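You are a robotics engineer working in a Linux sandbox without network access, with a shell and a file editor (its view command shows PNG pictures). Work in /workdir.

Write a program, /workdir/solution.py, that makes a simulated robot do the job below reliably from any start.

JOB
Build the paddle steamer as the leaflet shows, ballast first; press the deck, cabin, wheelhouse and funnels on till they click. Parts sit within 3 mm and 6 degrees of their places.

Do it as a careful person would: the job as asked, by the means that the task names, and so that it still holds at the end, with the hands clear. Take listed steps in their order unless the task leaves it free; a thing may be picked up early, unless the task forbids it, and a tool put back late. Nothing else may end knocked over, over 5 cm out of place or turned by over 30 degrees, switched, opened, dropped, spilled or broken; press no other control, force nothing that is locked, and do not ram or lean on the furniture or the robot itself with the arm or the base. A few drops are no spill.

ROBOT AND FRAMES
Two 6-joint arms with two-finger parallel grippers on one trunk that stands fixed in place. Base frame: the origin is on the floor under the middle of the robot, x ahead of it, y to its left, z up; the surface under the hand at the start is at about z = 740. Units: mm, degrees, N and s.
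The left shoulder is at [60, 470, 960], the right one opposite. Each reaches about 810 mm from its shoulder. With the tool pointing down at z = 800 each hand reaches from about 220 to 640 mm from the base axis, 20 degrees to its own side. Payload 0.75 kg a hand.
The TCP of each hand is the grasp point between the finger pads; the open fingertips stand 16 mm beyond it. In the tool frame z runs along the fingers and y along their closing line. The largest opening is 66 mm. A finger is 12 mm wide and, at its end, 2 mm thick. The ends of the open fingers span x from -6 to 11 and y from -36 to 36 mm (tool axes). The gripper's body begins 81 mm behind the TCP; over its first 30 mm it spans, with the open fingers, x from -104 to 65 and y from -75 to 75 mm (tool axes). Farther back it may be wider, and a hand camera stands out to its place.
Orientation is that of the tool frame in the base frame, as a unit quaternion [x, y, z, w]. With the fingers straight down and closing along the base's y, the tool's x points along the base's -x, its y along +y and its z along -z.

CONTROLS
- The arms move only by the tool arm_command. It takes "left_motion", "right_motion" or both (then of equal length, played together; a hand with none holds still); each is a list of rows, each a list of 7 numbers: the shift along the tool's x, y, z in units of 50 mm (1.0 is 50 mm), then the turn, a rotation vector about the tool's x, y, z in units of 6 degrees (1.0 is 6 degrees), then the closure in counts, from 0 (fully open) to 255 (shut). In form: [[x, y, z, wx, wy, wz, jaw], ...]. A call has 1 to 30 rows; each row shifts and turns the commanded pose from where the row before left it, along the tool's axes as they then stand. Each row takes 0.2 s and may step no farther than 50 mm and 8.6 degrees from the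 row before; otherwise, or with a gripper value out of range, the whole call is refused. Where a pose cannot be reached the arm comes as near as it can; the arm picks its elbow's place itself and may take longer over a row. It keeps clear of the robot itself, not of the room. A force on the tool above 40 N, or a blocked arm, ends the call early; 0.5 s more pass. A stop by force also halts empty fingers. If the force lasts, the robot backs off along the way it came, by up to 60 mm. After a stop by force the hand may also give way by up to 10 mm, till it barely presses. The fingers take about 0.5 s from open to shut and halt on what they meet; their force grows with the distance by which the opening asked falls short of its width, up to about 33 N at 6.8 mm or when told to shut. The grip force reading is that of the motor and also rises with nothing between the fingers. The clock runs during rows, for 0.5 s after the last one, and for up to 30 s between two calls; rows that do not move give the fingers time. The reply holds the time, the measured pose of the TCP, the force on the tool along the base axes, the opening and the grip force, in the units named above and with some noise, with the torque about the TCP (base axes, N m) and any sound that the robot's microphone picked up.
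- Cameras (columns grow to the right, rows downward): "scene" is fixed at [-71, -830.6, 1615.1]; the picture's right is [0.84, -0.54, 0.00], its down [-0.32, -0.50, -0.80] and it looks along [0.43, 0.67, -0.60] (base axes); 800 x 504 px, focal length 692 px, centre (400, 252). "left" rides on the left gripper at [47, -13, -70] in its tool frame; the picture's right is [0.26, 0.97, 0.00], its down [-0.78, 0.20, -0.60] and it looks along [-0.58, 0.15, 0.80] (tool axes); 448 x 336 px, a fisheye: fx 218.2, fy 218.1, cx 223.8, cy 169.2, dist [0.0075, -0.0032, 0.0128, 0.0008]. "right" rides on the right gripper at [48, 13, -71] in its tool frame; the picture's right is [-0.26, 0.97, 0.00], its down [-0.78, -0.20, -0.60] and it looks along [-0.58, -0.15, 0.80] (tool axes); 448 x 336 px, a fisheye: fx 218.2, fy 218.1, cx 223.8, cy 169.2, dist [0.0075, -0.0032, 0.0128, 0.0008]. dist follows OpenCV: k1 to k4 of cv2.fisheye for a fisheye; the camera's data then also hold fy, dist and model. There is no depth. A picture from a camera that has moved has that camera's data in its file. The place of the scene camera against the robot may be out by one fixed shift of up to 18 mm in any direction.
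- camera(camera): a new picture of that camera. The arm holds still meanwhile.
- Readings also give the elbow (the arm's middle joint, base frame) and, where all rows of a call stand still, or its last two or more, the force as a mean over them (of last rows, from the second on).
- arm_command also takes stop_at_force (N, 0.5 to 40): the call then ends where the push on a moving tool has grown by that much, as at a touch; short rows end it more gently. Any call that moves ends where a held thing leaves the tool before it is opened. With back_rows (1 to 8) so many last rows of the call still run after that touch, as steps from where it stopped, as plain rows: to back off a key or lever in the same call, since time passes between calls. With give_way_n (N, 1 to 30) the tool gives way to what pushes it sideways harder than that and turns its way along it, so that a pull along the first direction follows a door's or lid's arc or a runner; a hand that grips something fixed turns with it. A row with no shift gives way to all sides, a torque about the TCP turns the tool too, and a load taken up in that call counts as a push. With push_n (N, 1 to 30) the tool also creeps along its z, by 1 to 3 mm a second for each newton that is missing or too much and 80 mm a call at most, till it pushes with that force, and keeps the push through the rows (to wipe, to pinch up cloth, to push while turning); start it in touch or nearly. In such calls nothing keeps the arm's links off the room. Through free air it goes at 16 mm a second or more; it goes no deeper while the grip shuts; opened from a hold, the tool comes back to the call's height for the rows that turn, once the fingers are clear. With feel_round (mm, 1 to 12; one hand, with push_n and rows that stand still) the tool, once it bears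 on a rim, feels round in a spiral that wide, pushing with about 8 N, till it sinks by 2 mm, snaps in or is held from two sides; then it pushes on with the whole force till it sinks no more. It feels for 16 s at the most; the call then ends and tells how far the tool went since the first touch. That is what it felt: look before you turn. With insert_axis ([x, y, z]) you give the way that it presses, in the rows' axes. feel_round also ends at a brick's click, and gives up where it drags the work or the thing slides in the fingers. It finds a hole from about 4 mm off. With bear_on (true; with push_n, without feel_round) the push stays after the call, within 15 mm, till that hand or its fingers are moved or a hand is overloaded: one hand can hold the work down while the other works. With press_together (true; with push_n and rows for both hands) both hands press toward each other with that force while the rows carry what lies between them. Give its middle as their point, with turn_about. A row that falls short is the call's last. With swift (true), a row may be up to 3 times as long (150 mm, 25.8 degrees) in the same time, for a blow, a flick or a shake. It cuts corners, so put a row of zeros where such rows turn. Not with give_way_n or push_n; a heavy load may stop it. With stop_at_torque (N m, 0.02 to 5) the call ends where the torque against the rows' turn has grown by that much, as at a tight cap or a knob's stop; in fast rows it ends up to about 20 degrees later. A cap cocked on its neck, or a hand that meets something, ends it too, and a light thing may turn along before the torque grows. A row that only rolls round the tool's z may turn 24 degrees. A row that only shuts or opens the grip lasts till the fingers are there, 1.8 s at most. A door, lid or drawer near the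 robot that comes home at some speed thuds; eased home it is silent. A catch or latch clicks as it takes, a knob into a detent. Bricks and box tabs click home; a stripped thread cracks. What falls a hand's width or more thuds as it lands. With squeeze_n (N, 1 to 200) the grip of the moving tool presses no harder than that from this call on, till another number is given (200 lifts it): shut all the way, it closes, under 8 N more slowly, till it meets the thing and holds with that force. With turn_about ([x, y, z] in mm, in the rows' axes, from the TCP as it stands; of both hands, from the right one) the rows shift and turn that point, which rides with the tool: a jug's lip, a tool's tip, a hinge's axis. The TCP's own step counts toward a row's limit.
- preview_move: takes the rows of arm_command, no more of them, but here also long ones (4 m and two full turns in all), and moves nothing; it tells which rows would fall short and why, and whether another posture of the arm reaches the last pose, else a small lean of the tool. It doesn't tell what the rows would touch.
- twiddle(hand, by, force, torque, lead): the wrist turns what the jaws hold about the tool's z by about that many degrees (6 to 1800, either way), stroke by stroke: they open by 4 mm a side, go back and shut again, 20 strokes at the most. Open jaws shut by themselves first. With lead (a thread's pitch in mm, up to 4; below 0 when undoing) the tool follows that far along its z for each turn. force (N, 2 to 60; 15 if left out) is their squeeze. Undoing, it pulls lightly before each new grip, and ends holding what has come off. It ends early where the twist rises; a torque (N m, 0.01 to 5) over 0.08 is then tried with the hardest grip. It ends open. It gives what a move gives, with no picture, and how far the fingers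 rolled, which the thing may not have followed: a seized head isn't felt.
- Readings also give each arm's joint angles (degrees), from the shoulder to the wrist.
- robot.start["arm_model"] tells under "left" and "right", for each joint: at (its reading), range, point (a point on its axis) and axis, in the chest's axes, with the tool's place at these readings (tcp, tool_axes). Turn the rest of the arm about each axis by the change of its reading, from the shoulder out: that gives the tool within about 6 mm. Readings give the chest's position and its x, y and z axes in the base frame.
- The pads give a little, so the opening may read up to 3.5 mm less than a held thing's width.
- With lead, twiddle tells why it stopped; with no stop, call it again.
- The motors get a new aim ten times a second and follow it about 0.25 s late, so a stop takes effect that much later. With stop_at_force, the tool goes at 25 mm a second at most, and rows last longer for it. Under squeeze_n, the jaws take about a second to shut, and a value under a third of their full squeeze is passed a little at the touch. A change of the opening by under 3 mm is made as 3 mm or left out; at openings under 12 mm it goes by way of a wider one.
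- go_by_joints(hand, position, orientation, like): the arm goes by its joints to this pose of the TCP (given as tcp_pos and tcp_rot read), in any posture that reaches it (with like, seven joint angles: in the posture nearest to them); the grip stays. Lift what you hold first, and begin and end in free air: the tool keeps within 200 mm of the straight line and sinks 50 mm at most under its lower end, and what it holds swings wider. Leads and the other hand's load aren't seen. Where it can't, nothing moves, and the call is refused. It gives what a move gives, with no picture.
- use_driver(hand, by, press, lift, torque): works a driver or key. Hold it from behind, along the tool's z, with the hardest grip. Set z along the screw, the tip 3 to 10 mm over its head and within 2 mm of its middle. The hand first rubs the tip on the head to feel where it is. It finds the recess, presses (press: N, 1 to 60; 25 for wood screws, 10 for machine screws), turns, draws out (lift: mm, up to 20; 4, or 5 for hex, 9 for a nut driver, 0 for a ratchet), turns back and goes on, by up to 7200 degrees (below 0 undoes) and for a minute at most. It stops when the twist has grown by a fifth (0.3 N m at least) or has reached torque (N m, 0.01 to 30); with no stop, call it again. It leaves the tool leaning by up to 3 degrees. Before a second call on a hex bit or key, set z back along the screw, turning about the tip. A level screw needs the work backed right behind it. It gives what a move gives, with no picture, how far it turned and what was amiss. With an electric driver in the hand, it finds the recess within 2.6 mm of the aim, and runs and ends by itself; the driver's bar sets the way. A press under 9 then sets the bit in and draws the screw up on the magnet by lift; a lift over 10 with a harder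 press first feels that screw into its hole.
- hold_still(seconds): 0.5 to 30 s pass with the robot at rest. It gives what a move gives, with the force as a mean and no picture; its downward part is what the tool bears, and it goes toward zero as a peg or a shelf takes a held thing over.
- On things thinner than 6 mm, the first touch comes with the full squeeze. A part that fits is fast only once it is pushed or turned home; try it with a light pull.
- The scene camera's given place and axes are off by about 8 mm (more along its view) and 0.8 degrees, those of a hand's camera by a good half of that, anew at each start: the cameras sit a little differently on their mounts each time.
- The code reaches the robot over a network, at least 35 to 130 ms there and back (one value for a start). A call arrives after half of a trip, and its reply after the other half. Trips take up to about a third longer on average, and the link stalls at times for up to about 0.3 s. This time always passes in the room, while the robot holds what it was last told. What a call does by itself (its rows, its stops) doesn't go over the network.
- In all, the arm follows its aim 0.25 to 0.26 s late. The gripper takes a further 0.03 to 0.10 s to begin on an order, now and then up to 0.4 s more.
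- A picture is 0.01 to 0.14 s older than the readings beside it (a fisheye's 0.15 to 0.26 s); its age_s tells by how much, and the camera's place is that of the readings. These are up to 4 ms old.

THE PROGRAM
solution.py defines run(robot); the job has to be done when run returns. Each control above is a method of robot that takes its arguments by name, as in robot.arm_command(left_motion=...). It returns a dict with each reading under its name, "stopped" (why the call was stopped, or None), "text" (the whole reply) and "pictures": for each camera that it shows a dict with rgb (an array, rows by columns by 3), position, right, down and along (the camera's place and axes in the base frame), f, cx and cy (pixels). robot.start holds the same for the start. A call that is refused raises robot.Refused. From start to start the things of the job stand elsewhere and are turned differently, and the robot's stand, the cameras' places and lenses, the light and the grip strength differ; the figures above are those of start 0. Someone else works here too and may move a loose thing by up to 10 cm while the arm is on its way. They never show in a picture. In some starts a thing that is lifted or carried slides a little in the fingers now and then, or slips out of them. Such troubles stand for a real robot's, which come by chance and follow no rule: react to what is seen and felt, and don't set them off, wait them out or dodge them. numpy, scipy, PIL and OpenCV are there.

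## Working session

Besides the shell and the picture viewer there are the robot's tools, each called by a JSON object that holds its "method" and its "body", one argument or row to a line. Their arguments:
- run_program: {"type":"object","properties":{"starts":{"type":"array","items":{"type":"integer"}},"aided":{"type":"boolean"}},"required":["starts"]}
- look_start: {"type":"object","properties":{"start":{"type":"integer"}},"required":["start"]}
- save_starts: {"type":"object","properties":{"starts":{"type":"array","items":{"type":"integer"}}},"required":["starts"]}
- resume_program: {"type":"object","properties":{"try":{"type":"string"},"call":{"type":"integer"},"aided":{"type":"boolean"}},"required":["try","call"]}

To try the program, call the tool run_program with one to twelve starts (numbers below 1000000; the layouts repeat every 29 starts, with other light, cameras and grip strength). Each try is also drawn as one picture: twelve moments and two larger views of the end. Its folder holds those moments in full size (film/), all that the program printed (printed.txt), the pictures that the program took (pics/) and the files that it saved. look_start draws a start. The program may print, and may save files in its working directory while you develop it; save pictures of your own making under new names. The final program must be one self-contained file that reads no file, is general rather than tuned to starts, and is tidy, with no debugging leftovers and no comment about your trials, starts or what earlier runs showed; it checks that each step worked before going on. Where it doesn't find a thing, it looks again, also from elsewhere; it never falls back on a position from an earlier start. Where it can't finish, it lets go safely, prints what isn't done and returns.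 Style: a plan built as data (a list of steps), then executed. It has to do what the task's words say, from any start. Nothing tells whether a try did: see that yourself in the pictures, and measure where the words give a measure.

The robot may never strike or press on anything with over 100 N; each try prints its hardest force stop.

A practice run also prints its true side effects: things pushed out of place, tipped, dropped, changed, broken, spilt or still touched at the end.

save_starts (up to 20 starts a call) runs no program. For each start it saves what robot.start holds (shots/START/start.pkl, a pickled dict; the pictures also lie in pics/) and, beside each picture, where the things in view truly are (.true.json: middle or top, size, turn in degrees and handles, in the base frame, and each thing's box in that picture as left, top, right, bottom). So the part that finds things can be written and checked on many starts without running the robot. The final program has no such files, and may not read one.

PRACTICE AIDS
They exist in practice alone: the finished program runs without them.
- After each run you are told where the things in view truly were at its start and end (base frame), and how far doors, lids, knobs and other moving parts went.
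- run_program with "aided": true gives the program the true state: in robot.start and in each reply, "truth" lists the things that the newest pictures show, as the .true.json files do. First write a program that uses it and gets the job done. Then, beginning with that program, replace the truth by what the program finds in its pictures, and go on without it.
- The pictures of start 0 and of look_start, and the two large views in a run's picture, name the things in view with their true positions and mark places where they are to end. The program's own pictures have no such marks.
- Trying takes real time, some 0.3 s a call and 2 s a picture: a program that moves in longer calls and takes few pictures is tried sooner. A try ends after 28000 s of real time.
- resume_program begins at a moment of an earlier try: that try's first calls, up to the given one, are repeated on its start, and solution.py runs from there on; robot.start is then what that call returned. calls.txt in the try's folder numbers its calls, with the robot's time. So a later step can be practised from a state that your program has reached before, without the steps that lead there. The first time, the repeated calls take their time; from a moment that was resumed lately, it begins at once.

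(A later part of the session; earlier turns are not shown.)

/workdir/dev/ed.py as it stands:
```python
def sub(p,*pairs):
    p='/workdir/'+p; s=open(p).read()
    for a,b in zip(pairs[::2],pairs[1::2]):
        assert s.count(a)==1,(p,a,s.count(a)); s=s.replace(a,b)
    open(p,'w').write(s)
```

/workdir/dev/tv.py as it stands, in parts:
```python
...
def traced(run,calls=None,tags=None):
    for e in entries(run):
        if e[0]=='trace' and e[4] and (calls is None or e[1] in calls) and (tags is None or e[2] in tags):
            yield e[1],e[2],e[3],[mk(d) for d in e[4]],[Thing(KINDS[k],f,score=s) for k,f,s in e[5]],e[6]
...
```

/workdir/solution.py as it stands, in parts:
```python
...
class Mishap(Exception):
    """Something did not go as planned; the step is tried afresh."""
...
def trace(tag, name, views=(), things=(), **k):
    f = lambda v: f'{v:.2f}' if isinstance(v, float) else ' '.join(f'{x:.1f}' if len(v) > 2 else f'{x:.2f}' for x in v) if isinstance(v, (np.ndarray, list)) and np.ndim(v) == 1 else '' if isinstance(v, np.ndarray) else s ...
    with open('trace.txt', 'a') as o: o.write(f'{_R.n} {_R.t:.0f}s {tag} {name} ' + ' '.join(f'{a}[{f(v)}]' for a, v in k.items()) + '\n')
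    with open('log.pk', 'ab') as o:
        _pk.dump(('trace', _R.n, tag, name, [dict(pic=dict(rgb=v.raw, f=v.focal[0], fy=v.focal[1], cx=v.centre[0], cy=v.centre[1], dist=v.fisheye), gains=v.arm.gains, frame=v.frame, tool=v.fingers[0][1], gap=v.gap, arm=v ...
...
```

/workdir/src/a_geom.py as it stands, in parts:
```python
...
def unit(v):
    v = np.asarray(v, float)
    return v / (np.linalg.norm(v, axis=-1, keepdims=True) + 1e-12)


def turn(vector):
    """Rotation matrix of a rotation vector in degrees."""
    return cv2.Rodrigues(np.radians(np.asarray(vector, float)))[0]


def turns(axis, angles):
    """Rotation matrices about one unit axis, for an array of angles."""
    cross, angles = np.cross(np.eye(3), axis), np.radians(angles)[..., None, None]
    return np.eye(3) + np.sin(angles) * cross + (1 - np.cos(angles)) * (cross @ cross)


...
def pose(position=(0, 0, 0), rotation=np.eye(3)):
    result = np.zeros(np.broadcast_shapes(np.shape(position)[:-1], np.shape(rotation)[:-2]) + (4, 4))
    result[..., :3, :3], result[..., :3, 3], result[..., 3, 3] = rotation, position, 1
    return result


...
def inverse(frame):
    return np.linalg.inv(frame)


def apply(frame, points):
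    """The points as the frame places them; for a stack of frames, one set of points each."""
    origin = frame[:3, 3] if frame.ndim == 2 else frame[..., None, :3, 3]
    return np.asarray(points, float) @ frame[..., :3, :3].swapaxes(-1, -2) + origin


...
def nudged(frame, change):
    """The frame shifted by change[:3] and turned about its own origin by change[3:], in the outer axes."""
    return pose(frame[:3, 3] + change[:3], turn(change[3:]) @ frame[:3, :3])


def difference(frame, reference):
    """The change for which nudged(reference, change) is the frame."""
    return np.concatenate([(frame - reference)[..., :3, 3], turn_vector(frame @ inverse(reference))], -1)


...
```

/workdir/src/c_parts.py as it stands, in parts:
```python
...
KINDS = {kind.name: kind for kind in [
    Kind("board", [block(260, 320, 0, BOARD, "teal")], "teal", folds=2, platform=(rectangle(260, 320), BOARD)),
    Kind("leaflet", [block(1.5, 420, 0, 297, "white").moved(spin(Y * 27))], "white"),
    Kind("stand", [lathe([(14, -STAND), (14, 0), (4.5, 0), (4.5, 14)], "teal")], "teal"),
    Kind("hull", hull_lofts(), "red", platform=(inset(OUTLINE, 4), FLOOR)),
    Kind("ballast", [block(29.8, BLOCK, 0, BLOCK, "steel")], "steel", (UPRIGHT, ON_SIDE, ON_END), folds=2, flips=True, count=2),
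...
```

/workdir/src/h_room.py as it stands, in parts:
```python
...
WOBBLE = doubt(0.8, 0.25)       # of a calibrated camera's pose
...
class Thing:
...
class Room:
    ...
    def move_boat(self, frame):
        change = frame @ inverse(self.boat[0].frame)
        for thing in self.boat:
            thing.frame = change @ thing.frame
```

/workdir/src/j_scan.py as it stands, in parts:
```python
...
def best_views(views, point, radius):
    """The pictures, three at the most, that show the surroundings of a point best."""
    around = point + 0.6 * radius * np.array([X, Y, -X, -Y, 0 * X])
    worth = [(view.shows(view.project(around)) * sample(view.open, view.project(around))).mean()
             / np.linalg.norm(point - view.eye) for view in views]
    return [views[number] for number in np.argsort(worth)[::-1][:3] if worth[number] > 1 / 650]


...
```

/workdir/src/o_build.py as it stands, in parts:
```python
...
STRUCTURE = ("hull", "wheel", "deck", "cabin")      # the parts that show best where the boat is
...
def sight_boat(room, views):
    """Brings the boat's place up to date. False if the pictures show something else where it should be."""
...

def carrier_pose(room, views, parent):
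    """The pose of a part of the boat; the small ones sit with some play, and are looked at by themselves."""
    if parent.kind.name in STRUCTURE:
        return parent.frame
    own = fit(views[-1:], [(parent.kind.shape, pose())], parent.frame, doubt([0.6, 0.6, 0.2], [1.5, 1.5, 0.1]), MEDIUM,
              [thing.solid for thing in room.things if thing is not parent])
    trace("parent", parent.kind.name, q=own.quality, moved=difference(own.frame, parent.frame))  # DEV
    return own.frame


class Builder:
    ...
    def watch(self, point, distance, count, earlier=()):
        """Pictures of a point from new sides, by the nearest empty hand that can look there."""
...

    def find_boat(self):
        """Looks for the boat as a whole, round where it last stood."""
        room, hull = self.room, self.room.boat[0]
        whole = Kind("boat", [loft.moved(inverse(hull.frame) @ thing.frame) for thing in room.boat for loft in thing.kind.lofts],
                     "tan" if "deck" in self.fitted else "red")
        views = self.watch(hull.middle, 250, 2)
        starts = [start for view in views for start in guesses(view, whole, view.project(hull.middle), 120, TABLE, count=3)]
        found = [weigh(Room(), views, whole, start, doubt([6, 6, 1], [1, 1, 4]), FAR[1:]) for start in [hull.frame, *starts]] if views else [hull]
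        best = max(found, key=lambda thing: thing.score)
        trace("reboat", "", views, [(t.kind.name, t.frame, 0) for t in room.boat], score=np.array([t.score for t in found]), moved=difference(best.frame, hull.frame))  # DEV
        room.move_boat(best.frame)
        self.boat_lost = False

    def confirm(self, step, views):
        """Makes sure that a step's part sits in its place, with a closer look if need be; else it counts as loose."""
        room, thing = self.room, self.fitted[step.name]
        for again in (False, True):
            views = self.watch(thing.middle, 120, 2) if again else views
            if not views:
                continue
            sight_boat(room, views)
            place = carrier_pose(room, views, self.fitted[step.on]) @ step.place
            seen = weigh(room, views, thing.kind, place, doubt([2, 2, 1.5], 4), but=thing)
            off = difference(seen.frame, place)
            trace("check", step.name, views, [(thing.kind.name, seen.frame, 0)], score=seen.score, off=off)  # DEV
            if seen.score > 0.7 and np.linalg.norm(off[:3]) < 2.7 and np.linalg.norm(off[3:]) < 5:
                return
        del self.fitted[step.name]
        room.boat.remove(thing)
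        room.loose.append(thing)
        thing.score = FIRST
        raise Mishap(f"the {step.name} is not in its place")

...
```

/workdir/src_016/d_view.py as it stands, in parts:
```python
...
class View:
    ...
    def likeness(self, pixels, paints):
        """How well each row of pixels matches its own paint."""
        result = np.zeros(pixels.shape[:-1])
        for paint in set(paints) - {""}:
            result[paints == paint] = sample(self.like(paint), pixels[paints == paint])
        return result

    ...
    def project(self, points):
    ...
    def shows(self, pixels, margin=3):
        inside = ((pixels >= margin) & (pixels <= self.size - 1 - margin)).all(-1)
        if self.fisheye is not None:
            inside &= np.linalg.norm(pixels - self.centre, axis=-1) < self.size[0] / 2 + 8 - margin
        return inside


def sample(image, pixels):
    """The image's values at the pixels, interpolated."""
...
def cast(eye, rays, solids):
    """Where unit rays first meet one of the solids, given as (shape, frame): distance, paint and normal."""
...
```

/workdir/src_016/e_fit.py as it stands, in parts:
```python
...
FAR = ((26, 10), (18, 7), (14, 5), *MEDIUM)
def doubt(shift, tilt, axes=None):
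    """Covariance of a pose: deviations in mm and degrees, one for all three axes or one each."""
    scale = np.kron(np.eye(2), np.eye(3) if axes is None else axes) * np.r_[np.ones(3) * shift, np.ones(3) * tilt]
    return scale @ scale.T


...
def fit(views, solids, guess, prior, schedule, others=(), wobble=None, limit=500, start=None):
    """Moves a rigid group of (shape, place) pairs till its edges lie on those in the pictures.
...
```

```bash
cd /workdir && cat src/m_grips.py src/n_plan.py dev/hook.py dev/b1.py dev/tv.py
```

```text
# ---------------------------------------------------------------- how to take hold of the parts

PAD = np.array([3.4, 0, 16])        # the middle of the fingertips, in the tool's axes
TRIES = 4                           # how often a part is offered up before it is gripped anew
REGRIP = 2.5                        # what it costs to put a part down and take it again
UNSTEADY = {("mast", UPRIGHT), ("wheel", (30, 0, 0)), ("funnel top", ON_SIDE)}      # no part is put down like this


@dataclass
class Pinch:
    """A line along which the fingers can close on a part."""
    centre: tuple
    axis: np.ndarray
    width: float
    depth: float = 5        # how far the fingertips reach beyond the line
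    cost: float = 0
    rough: bool = False     # good enough to move the part on the table, not to fit it


def wall_pinches():
    middle = inset(OUTLINE, 1.75)
    walls = [(a + (b - a) * share, unit(b - a)) for a, b in zip(middle, np.roll(middle, -1, 0))
             for share in ((0.1, 0.25, 0.5, 0.75, 0.9) if np.linalg.norm(b - a) > 100 else (0.5,))]
    return [Pinch((*at, RIM - 9), np.cross(Z, [*along, 0]), 3.5, 6, np.linalg.norm(at + [15, 0]) / 30 - 1.4) for at, along in walls]


def all_round(centre, *details):
    return [Pinch(centre, turn(Z * yaw) @ X, *details) for yaw in range(0, 180, 15)]


PINCHES = {
    "hull": wall_pinches(),
    "ballast": [Pinch((0, 0, 15), Y, 20), Pinch((7, 0, 11), Y, 20, cost=1), Pinch((0, 0, 15), X, 30, rough=True),
                Pinch((0, 4, 11), X, 30, rough=True), Pinch((0, 5, 10), Z, 21, rough=True)],
    "wheel": [Pinch((18, 0, 0), Z, 50.6), Pinch((0, 0, 23.6), X, 52, cost=3, rough=True)],
    "deck": [Pinch((-14, 0, 8), Y, 38.3), Pinch((6, 0, 8), Y, 38.3, cost=0.6), *all_round((78, 0, 9.5), 16.2, 4, 1, True),
             *all_round((-88, 24, 9.5), 8.6, 4, 2.5, True), *all_round((-88, -24, 9.5), 8.6, 4, 2.5, True)],
    "barrel": [Pinch((0, 0, 19), Y, 20.2)],
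    "lifebuoy": [Pinch((0, 0, 4.9), Y, 30, depth=3)],
    "cabin": [Pinch((0, 0, 17), Y, 45.5), Pinch((28.3, 0, 36), X, 20.3, 3, 2, True), Pinch((10, 17, 14.6), Z, ROOF, 5, 2, True),
              Pinch((10, -17, 14.6), Z, ROOF, 5, 2, True), *all_round((-4, 0, 38), 12.7, 4, 1, True)],
    "funnel": [Pinch((0, 0, 26), Y, 20), Pinch((0, 0, 22), Y, 20, 2.5, 1), Pinch((0, 0, 23), Z, 46, 0, 3, True)],
    "wheelhouse": [Pinch((0, 0, 17), Y, 37), Pinch((0, 0, 17), X, 29, cost=0.3), Pinch((0, 8, 15), Z, 30, cost=2, rough=True)],
    "mast": [Pinch((0, 0, 42), Y, 12), Pinch((0, 0, 60), Y, 12, cost=0.3)],
    "funnel top": [Pinch((0, 0, 8.5), Y, 22, depth=4.5)],
    "pennant": [Pinch((0, 0, 13), Y, 12), Pinch((0, 0, 10.9), Z, 21.8, 3, 1, True),
                *(Pinch((0, 0, 14), turn(Z * yaw) @ X, 12, -1, 2, True) for yaw in (-34, 34))],
}


class Grips:
    """All the tool poses, in a part's axes, with which its pinches can be made."""

    def __init__(self, kind):
        frames, pinches = [], []
        for pinch, sign, pitch in itertools.product(PINCHES[kind.name], (1, -1), np.arange(0, 360, 7.5)):
            y, z = sign * pinch.axis, -X if abs(pinch.axis[2]) > 0.5 else -Z
            rotation = np.c_[np.cross(y, z), y, z] @ turn(Y * pitch)
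            frames.append(pose(pinch.centre + rotation @ (pinch.depth * Z - PAD), rotation))
            pinches.append(pinch)
        free = clearance(np.array(frames), np.array([pinch.width + 3 for pinch in pinches]), kind.skin) > 0
        self.frames, self.pinches = np.array(frames)[free], [pinch for pinch, ok in zip(pinches, free) if ok]
        self.widths, self.costs, self.rough = np.array([(pinch.width, pinch.cost, pinch.rough) for pinch in self.pinches]).T


def effort(room, arm, frames, grips, openings, points, fussy=1, rough=False):
    """What it costs to have the tool in each grip on a part in each of the poses; infinite where it cannot be done.

    The points are those of the things in the way; a rough reckoning takes the gripper's body for a ball.
    """
    tilt, slope = (np.degrees(np.arccos(np.clip(-frames[:, 2, :3] @ grips[:, :3, axis].T, -1, 1))) for axis in (2, 1))
    slope, result = abs(slope - 90), np.full(tilt.shape, np.inf)
    row, column = np.nonzero((tilt < 54) & (slope < 26))
    tools = frames[row] @ grips[column]
    costs = arm.strain(tools) + arm.strain(shifted(tools, 15 * Z - 15 * tools[:, :3, 2]))
    costs += fussy * (tilt[row, column] / 50) ** 2 + (slope[row, column] / 22) ** 2
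    for failed in room.failed:
        costs += 2 * np.exp(-(((tools - failed) / [0.55, 0.55, 0.55, 20]) ** 2).sum((1, 2)))
    row, column, tools, costs = (values[np.isfinite(costs)] for values in (row, column, tools, costs))
    corners = gripper_corners(tools, openings[column])
    tips, body = room.headroom(corners[:, :4]), room.headroom(corners[:, 4:])
    costs += np.where((tips > 0.4) & (body > 4), np.exp(-tips / 1.5) + 2 * np.exp(-body / 8), np.inf)
    possible = np.isfinite(costs)
    if rough:
        spare = cKDTree(points[::5]).query(apply(tools[possible], [(-20, 0, -130)])[:, 0], distance_upper_bound=130)[0]
        costs[possible] += np.maximum(130 - spare, 0) / 8
    else:
        spare = clearance(tools[possible], openings[column[possible]], points)
        costs[possible] += np.where(spare > 0.8, 3 * np.exp(-spare / 3.5), np.inf)
    result[row, column] = costs
    return result


def stopovers(room, arm, thing):
    """Poses on the bare table, well within the arm's reach, in which a part can be put down."""
    kind, others = thing.kind, cKDTree(room.obstacles(thing)[:, :2])
    spots = np.array([[x, y * arm.side, TABLE] for x in range(240, 600, 20) for y in range(0, 481, 20)], float)
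    worth = np.minimum(others.query(spots[:, :2])[0] - kind.shape.radius, 110)
    worth -= 0.35 * abs(np.linalg.norm((spots - arm.shoulder)[:, :2], axis=1) - 360)
    attitudes = np.array([kind.resting(turn(Z * yaw) @ turn(rest), 0 * Z) for rest in kind.rests
                          if rest != INVERTED and (kind.name, rest) not in UNSTEADY
                          for yaw in range(0, 360 if kind.folds or rest != UPRIGHT else 1, 15 if kind.folds else 30)])
    corners = kind.shape.corners[ConvexHull(kind.shape.corners).vertices]
    outlines, taken, found = apply(attitudes, np.vstack([corners, kind.skin[::40]])), [], []
    for spot in spots[np.argsort(-worth)]:
        if len(taken) < 3 and all(np.linalg.norm(spot - other) > 70 for other in taken) and room.ground(spot, 20) == TABLE:
            points = outlines + spot
            free = (others.query(points[..., :2])[0] > 25) & (room.ground(points, 10) == TABLE)
            free = (free & (points[..., 0] > TABLE_FROM[0] + 50) & (abs(points[..., 1]) < TABLE_TO[1] - 190)).all(1)
            if free.mean() > 0.3:
                taken.append(spot)
                found += list(shifted(attitudes[free], spot))
    return found


def resting_place(room, arm):
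    """The easiest pose in which to leave the part that an arm holds."""
    thing, grip, opening = arm.load, inverse(arm.grip)[None], np.array([arm.pinch.width + 10])
    frames = np.reshape([stop @ thing.kind.twins() for stop in stopovers(room, arm, thing)], (-1, 4, 4))
    costs = effort(room, arm, frames, grip, opening, room.obstacles(thing))
    if not np.isfinite(costs).any():
        raise Mishap(f"there is no place for the {thing.kind.name}")
    return frames[costs.argmin()]


class Route:
    """The cheapest way to bring a part to its goal, putting it down on the way to grip it anew where that helps."""

    def __init__(self, room, arms, thing, goal, fitting):
        self.room, self.arms, self.thing, self.fitting = room, arms, thing, fitting
        kind = thing.kind
        self.grips, self.twins = Grips(kind), kind.twins()
        self.goals = goal @ self.twins
        self.stops = {arm: stopovers(room, arm, thing) for arm in arms}
        self.onward, self.from_stop = {}, {}
        for arm in arms:
            direct = self.at_goal(arm, self.grips.frames, self.grips.widths, self.grips.rough).min(0)
            at_stops = self.at_stops(arm, self.grips.frames, self.grips.widths).min(1)
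            self.onward[arm] = direct + self.grips.costs
            for _ in range(3):
                self.from_stop[arm] = (at_stops + self.onward[arm]).min(1) + REGRIP
                by_stop = (at_stops + self.from_stop[arm][:, None]).min(0, initial=np.inf)
                self.onward[arm] = np.minimum(direct, by_stop) + self.grips.costs

    def near(self, frame):
        points = self.room.obstacles(self.thing)
        return points[np.linalg.norm(points - frame[:3, 3], axis=1) < 330]

    def at_goal(self, arm, grips, widths, rough):
        costs = effort(self.room, arm, self.goals, grips, widths + 7, self.near(self.goals[0]), 1 + 8 * self.fitting)
        return np.where(rough * self.fitting > 0, np.inf, costs)

    def at_stops(self, arm, grips, widths):
        frames = np.reshape([stop @ self.twins for stop in self.stops[arm]], (-1, 4, 4))
        costs = effort(self.room, arm, frames, grips, widths + 10, self.room.obstacles(self.thing), rough=True)
        return costs.reshape(-1, len(self.twins), len(grips))

    def best_grip(self):
        """The arm to take the part with, the tool's pose for that, and the pinch."""
        frames, best = self.thing.frame @ self.twins, (np.inf,)
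        for arm in self.arms:
            useful = np.flatnonzero(np.isfinite(self.onward[arm]))
            costs = effort(self.room, arm, frames, self.grips.frames[useful], self.grips.widths[useful] + 10,
                           self.near(self.thing.frame)) + self.onward[arm][useful]
            if costs.size and costs.min() < best[0]:
                twin, grip = np.unravel_index(costs.argmin(), costs.shape)
                best = (costs.min(), arm, frames[twin], self.grips.frames[useful[grip]], self.grips.pinches[useful[grip]])
        if len(best) == 1:
            raise Mishap(f"the {self.thing.kind.name} cannot be gripped where it lies")
        self.cost = best[0]  # DEV
        return best[1:]

    def best_destination(self, arm):
        """Where to bring the part as the arm holds it: a pose, and whether that is the goal."""
        grip, width = inverse(arm.grip)[None], np.array([arm.pinch.width])
        direct = self.at_goal(arm, grip, width, arm.pinch.rough)[:, 0] + 100 * (arm.tries >= TRIES)
        by_stop = self.at_stops(arm, grip, width)[..., 0] + self.from_stop[arm][:, None]
        for number in np.argsort(by_stop, None)[:np.sum(by_stop < direct.min())]:
            frame = self.stops[arm][number // len(self.twins)] @ self.twins[number % len(self.twins)]
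            if clearance(frame @ grip, width + 10, self.near(frame))[0] > 12:
                return frame, False
        if np.isinf(direct.min()):
            raise Mishap(f"the {self.thing.kind.name} cannot be brought anywhere as it is held")
        return self.goals[direct.argmin()], True
# ---------------------------------------------------------------- the plan


@dataclass
class Step:
    name: str
    kind: str
    on: str = None          # the earlier step whose part carries this one
    at: tuple = (0, 0, 0)   # its place, in that part's axes
    entry: float = 0        # how far above that place it first meets its socket or peg
    click: bool = False
    turned: tuple = UPRIGHT
    hides: bool = False     # in the fingers, it hides the boat from the camera
    shows: bool = True      # it can still be seen on the finished boat

    @property
    def place(self):
        return pose(self.at, turn(self.turned))


PLAN = [
    Step("hull", "hull", shows=False),
    Step("fore ballast", "ballast", "hull", (BALLAST_BAYS[1], 0, FLOOR), 6.5, shows=False),
    Step("aft ballast", "ballast", "hull", (BALLAST_BAYS[0], 0, FLOOR), 6.5, shows=False),
    Step("paddle wheel", "wheel", "hull", AXLE, 17, turned=ON_SIDE),
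    Step("deck", "deck", "hull", (0, 0, DECK), 7, click=True, hides=True),
    Step("port barrel", "barrel", "deck", (44, 22, 0), 6.6),
    Step("starboard barrel", "barrel", "deck", (44, -22, 0), 6.6),
    Step("port lifebuoy", "lifebuoy", "deck", (-88, 24, 0), 16.2),
    Step("starboard lifebuoy", "lifebuoy", "deck", (-88, -24, 0), 16.2),
    Step("cabin", "cabin", "deck", (-24, 0, 0), 16, click=True),
    Step("aft funnel", "funnel", "cabin", (-31.2, 0, ROOF), 14.8, click=True),
    Step("fore funnel", "funnel", "cabin", (-4, 0, ROOF), 14.8, click=True),
    Step("wheelhouse", "wheelhouse", "cabin", (28.3, 0, ROOF), 9.3, click=True),
    Step("mast", "mast", "deck", (78, 0, 0), 16),
    Step("aft funnel top", "funnel top", "aft funnel", (0, 0, 35.6), 10.4),
    Step("fore funnel top", "funnel top", "fore funnel", (0, 0, 35.6), 10.4),
    Step("pennant", "pennant", "mast", (0, 0, 70.3), 25.7),
]


def berth(room, hull):
    """A place for the hull at which both hands reach it from above, clear of the other parts."""
    places = np.array([pose([x, y, TABLE], turn(Z * -90)) for x in range(260, 321, 10) for y in (-50, -40, -30)])
    others = cKDTree(room.obstacles(hull)[:, :2])
    outlines = apply(places, hull.kind.skin[::5])
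    free = others.query(outlines[..., :2])[0].min(1) * (room.ground(outlines, 6).max(1) == TABLE)
    return places[(np.minimum(free, 45) - 0.3 * np.linalg.norm(places[:, :2, 3] - [280, -40], axis=1)).argmax()]
import pickle as _pk, os as _os, time as _time
np.set_printoptions(suppress=True, precision=2, linewidth=200)
def _dump(o):
    if isinstance(o, Kind): return ('K', o.name)
    if isinstance(o, _Proxy): return ('R',)
    if isinstance(o, (Builder, Room, Arm, Thing, Pinch)):
        if id(o) in _seen: return ('ref', id(o))
        _seen.add(id(o)); return ('O', type(o).__name__, id(o), {k: _dump(v) for k, v in vars(o).items() if k not in ('views', 'sounds')})
    if isinstance(o, list): return ('L', [_dump(x) for x in o])
    if isinstance(o, dict): return ('D', {k: _dump(v) for k, v in o.items()})
    return ('V', o)
def _load(d, robot, memo):
    if d[0] == 'K': return KINDS[d[1]]
    if d[0] == 'R': return robot
    if d[0] == 'ref': return memo[d[1]]
    if d[0] == 'O':
        o = memo[d[2]] = object.__new__(globals()[d[1]]); o.clicked = False
        for k, v in d[3].items(): setattr(o, k, _load(v, robot, memo))
        return o
    if d[0] == 'L': return [_load(x, robot, memo) for x in d[1]]
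    if d[0] == 'D': return {k: _load(v, robot, memo) for k, v in d[1].items()}
    return d[1]
class _Proxy:
    def __init__(s, robot): s.robot, s.start, s.Refused, s.n, s.t, s.last = robot, robot.start, robot.Refused, 0, robot.start['time'], robot.start; s.mark, s.step = 10**6, None
    def __getattr__(s, name):
        def call(**k):
            if s.n - getattr(s, 'mark') > 260: raise _Stop
            s.n += 1; r = getattr(s.robot, name)(**k); s.t = r.get('time', s.t); s.last = r
            with open('log.pk', 'ab') as f: _pk.dump(('call', s.n, name, k, {a: b for a, b in r.items() if a != 'pictures'}), f)
            heard = [l for l in r['text'].split('\n') if any(w in l.lower() for w in ('heard', 'sound', 'click', 'thud', 'microphone'))]
            if heard or r.get('stopped'): trace('  !', f"{r.get('stopped') or ''} {heard}"[:200])
            return r
        return call
def trace(tag, name, views=(), things=(), **k):
    f = lambda v: f'{v:.2f}' if isinstance(v, float) else ' '.join(f'{x:.1f}' if len(v) > 2 else f'{x:.2f}' for x in v) if isinstance(v, (np.ndarray, list)) and np.ndim(v) == 1 else '' if isinstance(v, np.ndarray) else str(v)
    with open('trace.txt', 'a') as o: o.write(f'{_R.n} {_R.t:.0f}s {tag} {name} ' + ' '.join(f'{a}[{f(v)}]' for a, v in k.items()) + '\n')
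    with open('log.pk', 'ab') as o:
        _pk.dump(('trace', _R.n, tag, name, [dict(pic=dict(rgb=v.raw, f=v.focal[0], fy=v.focal[1], cx=v.centre[0], cy=v.centre[1], dist=v.fisheye), gains=v.arm.gains, frame=v.frame, tool=v.fingers[0][1], gap=v.gap, arm=v.arm.name) for v in views], list(things), k), o)
def checkpoint(builder, step):
    global _seen; _seen = set()
    if _R.step != step.name: _R.mark, _R.step = _R.n, step.name
    _pk.dump((_dump(builder), step.name), open(f'cp{_R.n}.pk', 'wb')); trace('==', step.name, cpu=_time.process_time() - _T0)
    if _os.path.exists('/workdir/stop.txt') and (step.name in open('/workdir/stop.txt').read().split('\n') or 'now' in open('/workdir/stop.txt').read()): raise _Stop
class _Stop(Exception): pass
_run, _survey, _Builder, _carry = run, survey, Builder, Builder.carry_out
def run(robot):
    global _R, survey, Builder, _T0
    _R = _Proxy(robot); _T0 = _time.process_time()
    if robot.start['time'] > 5:
        path = open('/workdir/resume.txt').read().strip(); state, name = _pk.load(open(path, 'rb')); _R.n = int(path.split('cp')[-1][:-3])
        b = _load(state, _R, {}); survey = lambda *a: None; _Builder.__init__ = lambda s, r: vars(s).update(vars(b))
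    try: _run(_R)
    except _Stop: pass
    print(f'calls {_R.n} time {_R.t:.0f} cpu {_time.process_time() - _T0:.0f}')
from tv import *
rng=np.random.default_rng(1)
for run in ('016_start8','016_start14','016_start3'):
    L=list(traced(run,None,['aim','seek','check']))
    boat=[x for x in L if x[1]=='aim'][-1][4]; boat=boat[1:]+[Thing(KINDS['wheelhouse'],[x for x in L if x[1]=='check'][-1][4][0].frame)]
    hull=boat[0]; t=time.time()
    whole = Kind("boat", [loft.moved(inverse(hull.frame) @ thing.frame) for thing in boat for loft in thing.kind.lofts],"tan"); print('kind',time.time()-t)
    V=best_views([v for x in L if x[1]=='seek' for v in x[3]],hull.middle,130)[:2]; print([np.linalg.norm(v.eye-hull.middle).round() for v in V])
    for _ in range(3):
        t=time.time(); old=nudged(hull.frame,np.r_[turn(Z*rng.uniform(0,360))@X*90,0,0,rng.normal()*10])
        starts=[s for v in V for s in guesses(v,whole,v.project(KINDS['hull'].middle(old)),120,TABLE,count=3)]
        F=[weigh(Room(),V,whole,s,doubt([6,6,1],[1,1,4]),FAR[1:]) for s in [old,*starts]]
        print(np.array([f.score for f in F]),difference(max(F,key=lambda f:f.score).frame,hull.frame),round(time.time()-t,1))
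"""tv.py RUN call[,call..] [zoom half] : draws the traced views"""
from ld import *
def entries(run):
    with open(f'/workdir/runs/{run}/log.pk','rb') as f:
        while True:
            try: yield pickle.load(f)
            except EOFError: return
def mk(d):
    v=View(d['pic'],d['gains']); v.place(d['frame'],fingers(d['gap'],.4),d['tool']); v.gap=d['gap']; return v
def traced(run,calls=None,tags=None):
    for e in entries(run):
        if e[0]=='trace' and e[4] and (calls is None or e[1] in calls) and (tags is None or e[2] in tags):
            yield e[1],e[2],e[3],[mk(d) for d in e[4]],[Thing(KINDS[k],f,score=s) for k,f,s in e[5]],e[6]
if __name__=='__main__':
    ims=[]; args=sys.argv[1:]; plain='p' in args; half=[float(a[1:]) for a in args if a[0]=='z']; args=[a for a in args if a[0] not in 'pz']
    for run,calls in zip(args[::2],args[1::2]):
        for n,tag,name,V,T,k in traced(run,list(map(int,calls.split(',')))):
            for v in V:
                if half:
                    c=[t for t in T if t.kind.name in name] or T; t=min(c,key=lambda t:np.linalg.norm(t.middle-v.eye))
                    im=zoom(v,[] if plain else [t.solid]+[u.solid for u in T if u is not t],t.middle,half[0],400)
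                else: im=draw(v,[] if plain else [t.solid for t in T],sc=1.5)
                cv2.putText(im,f'{run[4:]} {n} {tag} {name}',(3,14),0,.5,(255,255,0)); ims.append(im)
    sheet(ims,min(len(ims),4 if half else 3 if len(ims)!=4 else 2))
```

```bash
cd /workdir/dev && cat ld.py ed.py && cat > b2.py <<'E'
from tv import *
rng=np.random.default_rng(1)
def boat_guess(room, views):
    """The place near its last one at which the pictures show most of the boat's colours."""
    old, solids = room.boat[0].frame, [thing.solid for thing in room.boat]
    points = np.vstack([thing.skin for thing in room.boat])
    best = old
    for shift, yaw in ((12, 6), (3, 2)):
        steps = np.mgrid[-10:11, -10:11, -5:6].reshape(3, -1).T
        frames = pose(best[:3, 3] + steps * [shift, shift, 0], turns(Z, steps[:, 2] * yaw) @ best[:3, :3])
        total = 0
        for view in views:
            eye = apply(old @ inverse(best), view.eye)
            rays = unit(points[::len(points) // 600] - eye)
            distance, paints, _ = cast(eye, rays, solids)
            telling = (paints != "") & (paints != "tan")
            probes = apply(inverse(old), eye + rays[telling] * distance[telling, None])
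            pixels = view.project(apply(frames, probes)).swapaxes(0, 1)
            clear = view.shows(pixels) * sample(view.open, pixels)
            total = total + ((view.likeness(pixels, paints[telling]) - 0.3) * clear).mean(0)
        best = frames[total.argmax()]
    return best,total.max()/len(views)
for run in ('016_start8','016_start14','016_start3'):
    L=list(traced(run,None,['aim','seek','check','find']))
    for upto in ('hull','deck','all'):
        aims=[x for x in L if x[1]=='aim']
        if upto=='all': boat=aims[-1][4][1:]+[Thing(KINDS['wheelhouse'],[x for x in L if x[1]=='check'][-1][4][0].frame)]; VV=[v for x in L if x[1]=='seek' for v in x[3]]
        else:
            a=[x for x in aims if x[2]=={'hull':'aft ballast','deck':'port barrel'}[upto]][0]; boat=a[4][1:]
            prev=[x for x in L if x[0]<a[0] and x[1]=='find'][-1:]; VV=[v for x in prev for v in x[3]]+a[3]
        hull=boat[0]; true=hull.frame.copy()
        V=best_views(VV,hull.middle,130)[:2]; print(run,upto,[np.linalg.norm(v.eye-hull.middle).round() for v in V])
        if not V: continue
        room=Room(); room.boat=boat
        for _ in range(3):
            t=time.time(); room.move_boat(nudged(true,np.r_[turn(Z*rng.uniform(0,360))@X*90,0,0,rng.normal()*10]))
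            g,s=boat_guess(room,V); room.move_boat(g); t1=time.time()-t
            main=[x for x in boat if x.kind.name in STRUCTURE]
            f=fit(V,[(x.kind.shape,inverse(g)@x.frame) for x in main],g,doubt([6,6,1],[.7,.7,3]),FAR[2:],[x.solid for x in boat if x not in main],WOBBLE)
            print('  ',round(s,2),difference(g,true),difference(f.frame,true),round(f.quality,2),round(t1,1))
E
export OMP_NUM_THREADS=1 OPENBLAS_NUM_THREADS=1; python b2.py
```

```text
from core import *
from fake import Fake
def load(s,run='012'):
    L=pickle.load(open(f'/workdir/runs/{run}_start{s}/log.pkl','rb')); R=Fake(s); arms=[Arm(R,n) for n in ('left','right')]; V=[]
    for l in L:
        a=arms[l['arm']=='right']; v=View(l['pic'],a.gains); v.arm,v.read,v.gap,v.tag,v.truth=a,l['read'],l['gap'],l['tag'],l['truth']; V.append(a.placed(v))
    return arms,V
NAME={'hull':'hull','ballast':'ballast','wheelhouse':'wheelhouse','paddle':'wheel','funnel top':'funnel top','lifebuoy':'lifebuoy','barrel':'barrel','mast':'mast','pennant':'pennant','deck':'deck','cabin':'cabin','steamer funnel':'funnel'}
def kname(t): return next(v for k,v in NAME.items() if k in t['name'])
def draw(view,items,sc=2,others=(),gamma=.8,col=(255,0,255),img=None):
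    im=img if img is not None else cv2.resize((255*(view.rgb.clip(0,255)/255)**gamma).astype('u1'),None,fx=sc,fy=sc,interpolation=cv2.INTER_CUBIC)
    for sh,T in items:
        e=Edges(view,sh,T,[b for b in [*items,*others] if b[1] is not T],3000)
        for p in (e.pixels+.5)*sc-.5: cv2.circle(im,(int(round(p[0])),int(round(p[1]))),0 if sc<3 else 1,col,-1)
    return im
def zoom(v,items,centre,half,n=300,others=(),gamma=.8,text=''):
    z=unit(np.array(centre)-v.eye); r=unit(np.cross(v.frame[:3,1],z)); d=np.cross(z,r)
    dist=np.linalg.norm(np.array(centre)-v.eye)
    w=View(dict(rgb=np.zeros((n,n,3)),f=n/2/half*dist,cx=n/2,cy=n/2)); w.frame=pose(v.eye,np.c_[r,d,z]); w.fingers=v.fingers
    g=np.stack(np.meshgrid(np.arange(n),np.arange(n)),-1); uv=v.project(v.eye+w.rays(g)*100).astype('f4')
    im=cv2.remap(v.rgb,uv,None,cv2.INTER_CUBIC); im=(255*(im.clip(0,255)/255)**gamma).astype('u1')
    for k,(sh,T) in enumerate(items):
        e=Edges(w,sh,T,[b for b in [*items,*others] if b[1] is not T],3000)
        for p in e.pixels: cv2.rectangle(im,(int(round(p[0]-.5)),int(round(p[1]-.5))),(int(round(p[0]+.5)),int(round(p[1]+.5))),(255,0,255) if k==0 else (0,255,255),-1)
    cv2.putText(im,text,(3,14),0,.45,(255,255,0)); return im
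def loadcal(s):
    arms,V=load(s); C=pickle.load(open(f'cal{s}.pkl','rb')); room=Room()
    for a,(o,m,g) in zip(arms,C["arms"]): a.offsets,a.mount,a.gains=o,m,g
    [(v.arm.placed(v),v.develop(v.arm.gains)) for v in V]
    room.boards=[Thing(KINDS['board'],f) for f in C['boards']]; room.leaflet=[Thing(KINDS['leaflet'],C['leaflet'])]; room.boat=[Thing(KINDS['hull'],C['hull'])]
    return arms,V,room
def sub(p,*pairs):
    p='/workdir/'+p; s=open(p).read()
    for a,b in zip(pairs[::2],pairs[1::2]):
        assert s.count(a)==1,(p,a,s.count(a)); s=s.replace(a,b)
    open(p,'w').write(s)
016_start8 hull [np.float64(134.0)]
   0.35 [ 3.25 -9.68  0.    0.   -0.    0.22] [ 0.12 -0.2   0.05  0.04  0.28  0.04] 0.65 1.1
   0.36 [  1.54 -10.18  -0.    -0.     0.     0.97] [ 0.21 -3.67 -0.54  0.54 -0.09  0.13] 0.42 0.8
   0.36 [ 1.91 -9.71  0.   -0.   -0.    0.46] [ 0.26 -1.84 -0.4   0.41 -0.11  0.14] 0.46 0.9
016_start8 deck [np.float64(142.0), np.float64(313.0)]
   0.01 [-23.79 -10.49  -0.    -0.     0.    -8.19] [-21.5  -13.59  -0.38  -0.07   0.19  -8.37] 0.08 0.4
   -0.0 [-235.67  -75.59    0.      0.      0.    -31.06] [-235.68  -75.58    0.      0.     -0.    -31.05] 0.01 0.5
   0.0 [-52.01   0.02  -0.    -0.    -0.   -12.53] [-53.28  -0.16  -0.11   0.08  -0.13 -12.21] 0.05 0.4
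016_start8 all [np.float64(323.0), np.float64(352.0)]
   0.41 [-1.22  0.94  0.    0.    0.   -1.63] [ 0.96 -1.54  0.75  0.06 -0.06 -0.22] 0.35 1.3
   0.41 [ 0.48  1.02 -0.   -0.   -0.   -0.01] [ 1.03 -1.62  0.76  0.03 -0.1  -0.2 ] 0.35 1.2
   0.41 [-0.08  1.15  0.   -0.    0.   -0.92] [ 1.   -1.58  0.76  0.04 -0.09 -0.21] 0.35 1.2
016_start14 hull [np.float64(98.0)]
   0.29 [  1.95  89.18  -0.     0.    -0.   -34.57] [ -0.28  86.24  -0.05  -0.    -0.05 -33.09] 0.03 1.0
   0.17 [12.21 12.   -0.    0.   -0.   33.24] [ 8.18 14.2   0.62  0.42 -0.01 32.06] 0.07 0.8
   0.29 [  3.39  92.36  -0.     0.     0.   -29.93] [  5.29  93.03  -0.26   0.04  -0.04 -29.82] 0.02 0.8
016_start14 deck [np.float64(338.0), np.float64(154.0)]
   0.15 [ 0.4   8.53  0.   -0.    0.    3.11] [-0.02 -0.07  0.28  0.19  0.11  0.15] 0.47 0.4
   0.15 [ 0.    3.95  0.   -0.   -0.   -0.22] [-0.04 -0.17  0.26  0.17  0.13  0.11] 0.47 0.5
   0.15 [-0.09  4.19  0.    0.    0.    0.17] [-0.04 -0.17  0.27  0.17  0.13  0.12] 0.47 0.4
016_start14 all [np.float64(330.0), np.float64(351.0)]
   0.35 [-1.81  2.88  0.   -0.    0.   -1.12] [ 0.93 -0.51  1.36  0.12  0.09 -0.09] 0.36 1.3
   0.38 [0.02 4.26 0.   0.   0.   0.43] [ 1.02 -0.7   1.49  0.07  0.06 -0.03] 0.36 1.3
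   0.38 [ 0.12  3.31  0.    0.   -0.    0.63] [ 1.01 -0.55  1.38  0.11  0.05 -0.07] 0.37 1.3
016_start3 hull [np.float64(140.0)]
   0.35 [ 1.45 -7.08  0.    0.   -0.    1.52] [ 0.13 -0.14 -0.08  0.13  0.16  0.07] 0.74 0.9
   0.36 [ 2.18 -7.64 -0.   -0.   -0.    1.09] [ 0.15 -0.16 -0.07  0.13  0.16  0.06] 0.74 0.8
   0.35 [ 3.1  -2.93 -0.    0.    0.   -0.83] [ 0.16 -0.04 -0.09  0.15  0.16  0.06] 0.7 0.8
016_start3 deck [np.float64(154.0), np.float64(453.0)]
   0.08 [-8.71  2.82  0.   -0.    0.    8.55] [-0.4   0.37  0.47  0.06  0.12  0.17] 0.44 0.5
   0.08 [-8.84  3.63  0.   -0.   -0.    8.95] [-0.41  0.39  0.46  0.06  0.12  0.17] 0.44 0.5
   0.08 [-10.29   3.02   0.     0.    -0.     8.94] [-0.44  0.38  0.47  0.06  0.12  0.17] 0.44 0.5
016_start3 all [np.float64(335.0), np.float64(340.0)]
   0.45 [-0.87  2.48 -0.   -0.    0.   -1.09] [ 0.53 -1.32  0.95 -0.3  -0.08 -0.02] 0.37 1.3
   0.42 [-0.21 -0.57  0.    0.    0.   -0.18] [ 0.55 -1.32  0.84 -0.27 -0.1  -0.02] 0.37 1.2
   0.44 [-0.92  1.83  0.    0.    0.   -1.01] [ 0.52 -1.32  0.94 -0.29 -0.07 -0.03] 0.37 1.2
```

```bash
cd /workdir/dev && cat > e1.py <<'E'
from ed import sub
s=open('/workdir/src/o_build.py').read()
a=s.index('    def find_boat(self):'); b=s.index('    def confirm(')
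sub('src/o_build.py', s[a:b], '''    def find_boat(self):
        """Looks for the boat round where it last stood."""
        room, views = self.room, []
        for distance in (260, 200):
            views += self.watch(room.boat[0].middle, distance, 2, views)
            trace("reboat", "", views[-2:], [(t.kind.name, t.frame, 0) for t in room.boat], moved=difference(boat_by_colour(room, views[-2:]), room.boat[0].frame))  # DEV
            room.move_boat(boat_by_colour(room, views[-2:]))
            self.boat_lost = not sight_boat(room, views[-2:])
            if not self.boat_lost:
                return
        raise Mishap("the boat was not found")

''',
'def carrier_pose(', '''def boat_by_colour(room, views):
    """The place round its last one at which the pictures show most of the boat's colours."""
    old = best = room.boat[0].frame
    points, steps = np.vstack([thing.skin for thing in room.boat]), np.mgrid[-10:11, -10:11, -5:6].reshape(3, -1).T
    for shift, yaw in ((12, 6), (3, 2)):
        frames = pose(best[:3, 3] + steps * [shift, shift, 0], turns(Z, steps[:, 2] * yaw) @ best[:3, :3])
        total = -1e-4 * abs(steps).sum(1)
        for view in views:
            eye = apply(old @ inverse(best), view.eye)
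            rays = unit(points[::len(points) // 600] - eye)
            distance, paints, _ = cast(eye, rays, [thing.solid for thing in room.boat])
            telling = (paints != "") & (paints != "tan")
            probes = apply(inverse(old), eye + rays[telling] * distance[telling, None])
            pixels = view.project(apply(frames, probes)).swapaxes(0, 1)
            total += ((view.likeness(pixels, paints[telling]) - 0.3) * view.shows(pixels) * sample(view.open, pixels)).mean(0)
        best = frames[total.argmax()]
    return best


def carrier_pose(''')
E
python e1.py && cd .. && cat > build.py <<'E'
import glob,sys
src='\n\n'.join(open(f).read().strip('\n')+'\n' for f in sorted(glob.glob('/workdir/src/[a-z]_*.py')))
if not sys.argv[1:]: src=''.join(l for l in src.splitlines(True) if not l.rstrip().endswith('# DEV'))
for extra in sys.argv[1:]: src+='\n\n'+open(f'/workdir/dev/{extra}.py').read()
compile(src,'solution.py','exec')
open('/workdir/solution.py','w').write(src)
E
python build.py && python -c "import solution" && wc solution.py && python build.py hook && ls stop.txt resume.txt; cat dev/h2.py
```

```text
  2035  12896 105146 solution.py
from tv import *
import core
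H=pickle.load(open('held.pkl','rb')); R=[]
def tr(tag,name,**k): R.append((h['run'],h['n'],name,k['best'],k['q'],k['change']))
core.__dict__['trace']=tr
class A: pass
for h in H:
    if len(sys.argv)>1 and h['kind'] not in sys.argv[1:]: continue
    room=Room(); room.boat=[Thing(KINDS[a],b) for a,b in h['others']]; a=A(); a.load=Thing(KINDS[h['kind']],pose()); a.tool=h['view']['tool']; a.gap=9; a.pinch=Pinch(0,0,10); a.grip=h['grip']; a.plumb=h['plumb']
    regard(room,a,mk(h['view']))
for r in R:
    if r[3] and r[2]!='hull': print(*r[:4],r[4],r[5].round(1))
for name in KINDS:
    a=[r for r in R if r[2]==name]
    if a: print(name,len(a),'best',np.percentile([max(r[4]) for r in a],[0,10,50]),np.median([r[5] for r in a],0))ls: cannot access 'stop.txt': No such file or directory
ls: cannot access 'resume.txt': No such file or directory
```

{"method": "run_program", "body": {
  "starts": [10,16],
  "aided": true
}}

```text
start 10: the program ran to its end; ended at 1695 s after 869 calls; force stops 2, the hardest at 45 N; side effects: none; picture: runs/017_start10/film.png
truly, at the start (base frame, mm): toy steamer hull middle [476.0, 96.0, 760.0], turned -168.0 degrees; ballast block middle [529.0, 337.0, 758.0], turned -91.0 degrees; ballast block middle [528.0, 267.0, 758.0], turned -91.0 degrees; paddle wheel middle [535.0, 434.0, 774.0], turned -91.0 degrees; funnel top middle [611.0, -195.0, 755.0], turned 105.0 degrees; toy lifebuoy middle [500.0, -195.0, 760.0], turned -90.0 degrees; toy barrel middle [457.0, -215.0, 762.0], turned 55.0 degrees; funnel top middle [575.0, -238.0, 755.0], turned -5.0 degrees; toy lifebuoy middle [500.0, -275.0, 760.0], turned -90.0 degrees; toy barrel middle [466.0, -409.0, 762.0], turned -54.0 degrees; toy mast middle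 [610.0, -360.0, 796.0], turned -90.0 degrees; toy pennant middle [393.0, -324.0, 759.0], turned -25.0 degrees; steamer deck middle [739.0, 358.0, 761.0], turned -91.0 degrees; steamer cabin middle [473.0, 508.0, 766.0], turned -169.0 degrees; wheelhouse middle [603.0, 271.0, 763.0], turned 119.0 degrees; steamer funnel middle [679.0, -208.0, 758.0], turned 72.0 degrees
truly, at the end (base frame, mm): toy steamer hull middle [263.0, -17.0, 760.0], turned -91.0 degrees; paddle wheel middle [266.0, 100.0, 770.0], turned -91.0 degrees; funnel top middle [405.0, -452.0, 759.0], turned -136.0 degrees; toy lifebuoy middle [288.0, 47.0, 783.0], turned 164.0 degrees; toy barrel middle [284.0, -85.0, 792.0], turned -155.0 degrees; funnel top middle [532.0, -443.0, 759.0], turned 165.0 degrees; toy lifebuoy middle [240.0, 48.0, 783.0], turned 59.0 degrees; toy barrel middle [240.0, -84.0, 792.0], turned -131.0 degrees; toy mast middle [261.0, -119.0, 826.0], turned -42.0 degrees; toy pennant middle [291.0, -294.0, 759.0], turned -64.0 degrees; steamer deck middle [263.0, -41.0, 781.0], turned -91.0 degrees; steamer cabin middle [263.0, -17.0, 800.0], turned -91.0 degrees; wheelhouse middle [262.0, -45.0, 823.0], turned 89.0 degrees; steamer funnel middle [263.0, -13.0, 831.0], turned -97.0 degrees; steamer funnel middle [264.0, 14.0, 831.0], turned -89.0 degrees; small toy parts board middle [433.0, -351.0, 751.0], turned -128.0 degrees
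deck: the left arm fell short: out of reach
deck: the left arm fell short: out of reach
aft funnel: the fingers missed the funnel
aft funnel: the right arm fell short: stopped in row 6 (right hand): the force on the tool passed its 
fore funnel: the right arm fell short: stopped in row 5 (right hand): the force on the tool passed its 
fore funnel: the fingers missed the funnel
fore funnel: the funnel is not where it was
aft funnel top: the funnel top is not where it was
aft funnel top: the funnel top cannot be gripped where it lies
aft funnel top: the funnel top cannot be gripped where it lies
aft funnel top: the funnel top cannot be gripped where it lies
aft funnel top: the funnel top cannot be gripped where it lies
aft funnel top: the funnel top cannot be gripped where it lies
aft funnel top: the funnel top cannot be gripped where it lies
aft funnel top: the funnel top is not where it was
aft funnel top: the fingers missed the funnel top
aft funnel top: the funnel top is not where it was
aft funnel top: the funnel top cannot be gripped where it lies
aft funnel top: the funnel top cannot be gripped where it lies
aft funnel top: the funnel top cannot be gripped where it lies
aft funnel top: the funnel top cannot be gripped where it lies
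Stopping: the aft funnel top could not be fitted.
Not done: aft funnel top, fore funnel top, pennant
calls 869 time 1695 cpu 136

start 16: the program ran to its end; ended at 1525 s after 843 calls; force stops 0; side effects: none; picture: runs/017_start16/film.png
truly, at the start (base frame, mm): toy steamer hull middle [470.0, -73.0, 760.0], turned 104.0 degrees; ballast block middle [521.0, 113.0, 750.0], turned -151.0 degrees; ballast block middle [555.0, 172.0, 758.0], turned -2.0 degrees; paddle wheel middle [527.0, 341.0, 774.0], turned -91.0 degrees; funnel top middle [573.0, -328.0, 755.0], turned -9.0 degrees; toy lifebuoy middle [500.0, -295.0, 760.0], turned -90.0 degrees; toy barrel middle [400.0, -335.0, 762.0], turned -111.0 degrees; funnel top middle [515.0, -241.0, 752.0], turned -66.0 degrees; toy lifebuoy middle [500.0, -375.0, 760.0], turned -90.0 degrees; toy barrel middle [412.0, -428.0, 762.0], turned -39.0 degrees; toy mast middle [610.0, -460.0, 796.0], turned -90.0 degrees; toy pennant middle [206.0, -289.0, 751.0], turned 13.0 degrees; steamer deck middle [730.0, 262.0, 761.0], turned -91.0 degrees; steamer cabin middle [627.0, 322.0, 770.0], turned -91.0 degrees; wheelhouse middle [638.0, 159.0, 763.0], turned 103.0 degrees; steamer funnel middle [615.0, -297.0, 758.0], turned -166.0 degrees
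truly, at the end (base frame, mm): toy steamer hull middle [281.0, -14.0, 760.0], turned -90.0 degrees; paddle wheel middle [283.0, 103.0, 770.0], turned -90.0 degrees; funnel top middle [281.0, -10.0, 852.0], turned 82.0 degrees; toy lifebuoy middle [258.0, 50.0, 783.0], turned -75.0 degrees; toy barrel middle [259.0, -82.0, 792.0], turned -23.0 degrees; funnel top middle [282.0, 16.0, 852.0], turned -43.0 degrees; toy lifebuoy middle [306.0, 51.0, 783.0], turned 150.0 degrees; toy barrel middle [303.0, -82.0, 792.0], turned 3.0 degrees; toy mast middle [281.0, -116.0, 826.0], turned -150.0 degrees; toy pennant middle [281.0, -104.0, 859.0], turned -91.0 degrees; steamer deck middle [281.0, -38.0, 781.0], turned -90.0 degrees; steamer cabin middle [281.0, -14.0, 800.0], turned -91.0 degrees; wheelhouse middle [281.0, -42.0, 823.0], turned 90.0 degrees; steamer funnel middle [281.0, -10.0, 831.0], turned -21.0 degrees; small toy parts board middle [539.0, -380.0, 751.0], turned -90.0 degrees; large toy parts board middle [630.0, 267.0, 746.0], turned -91.0 degrees
pennant: the right arm fell short: out of reach
The paddle steamer is built.
calls 843 time 1524 cpu 90
```

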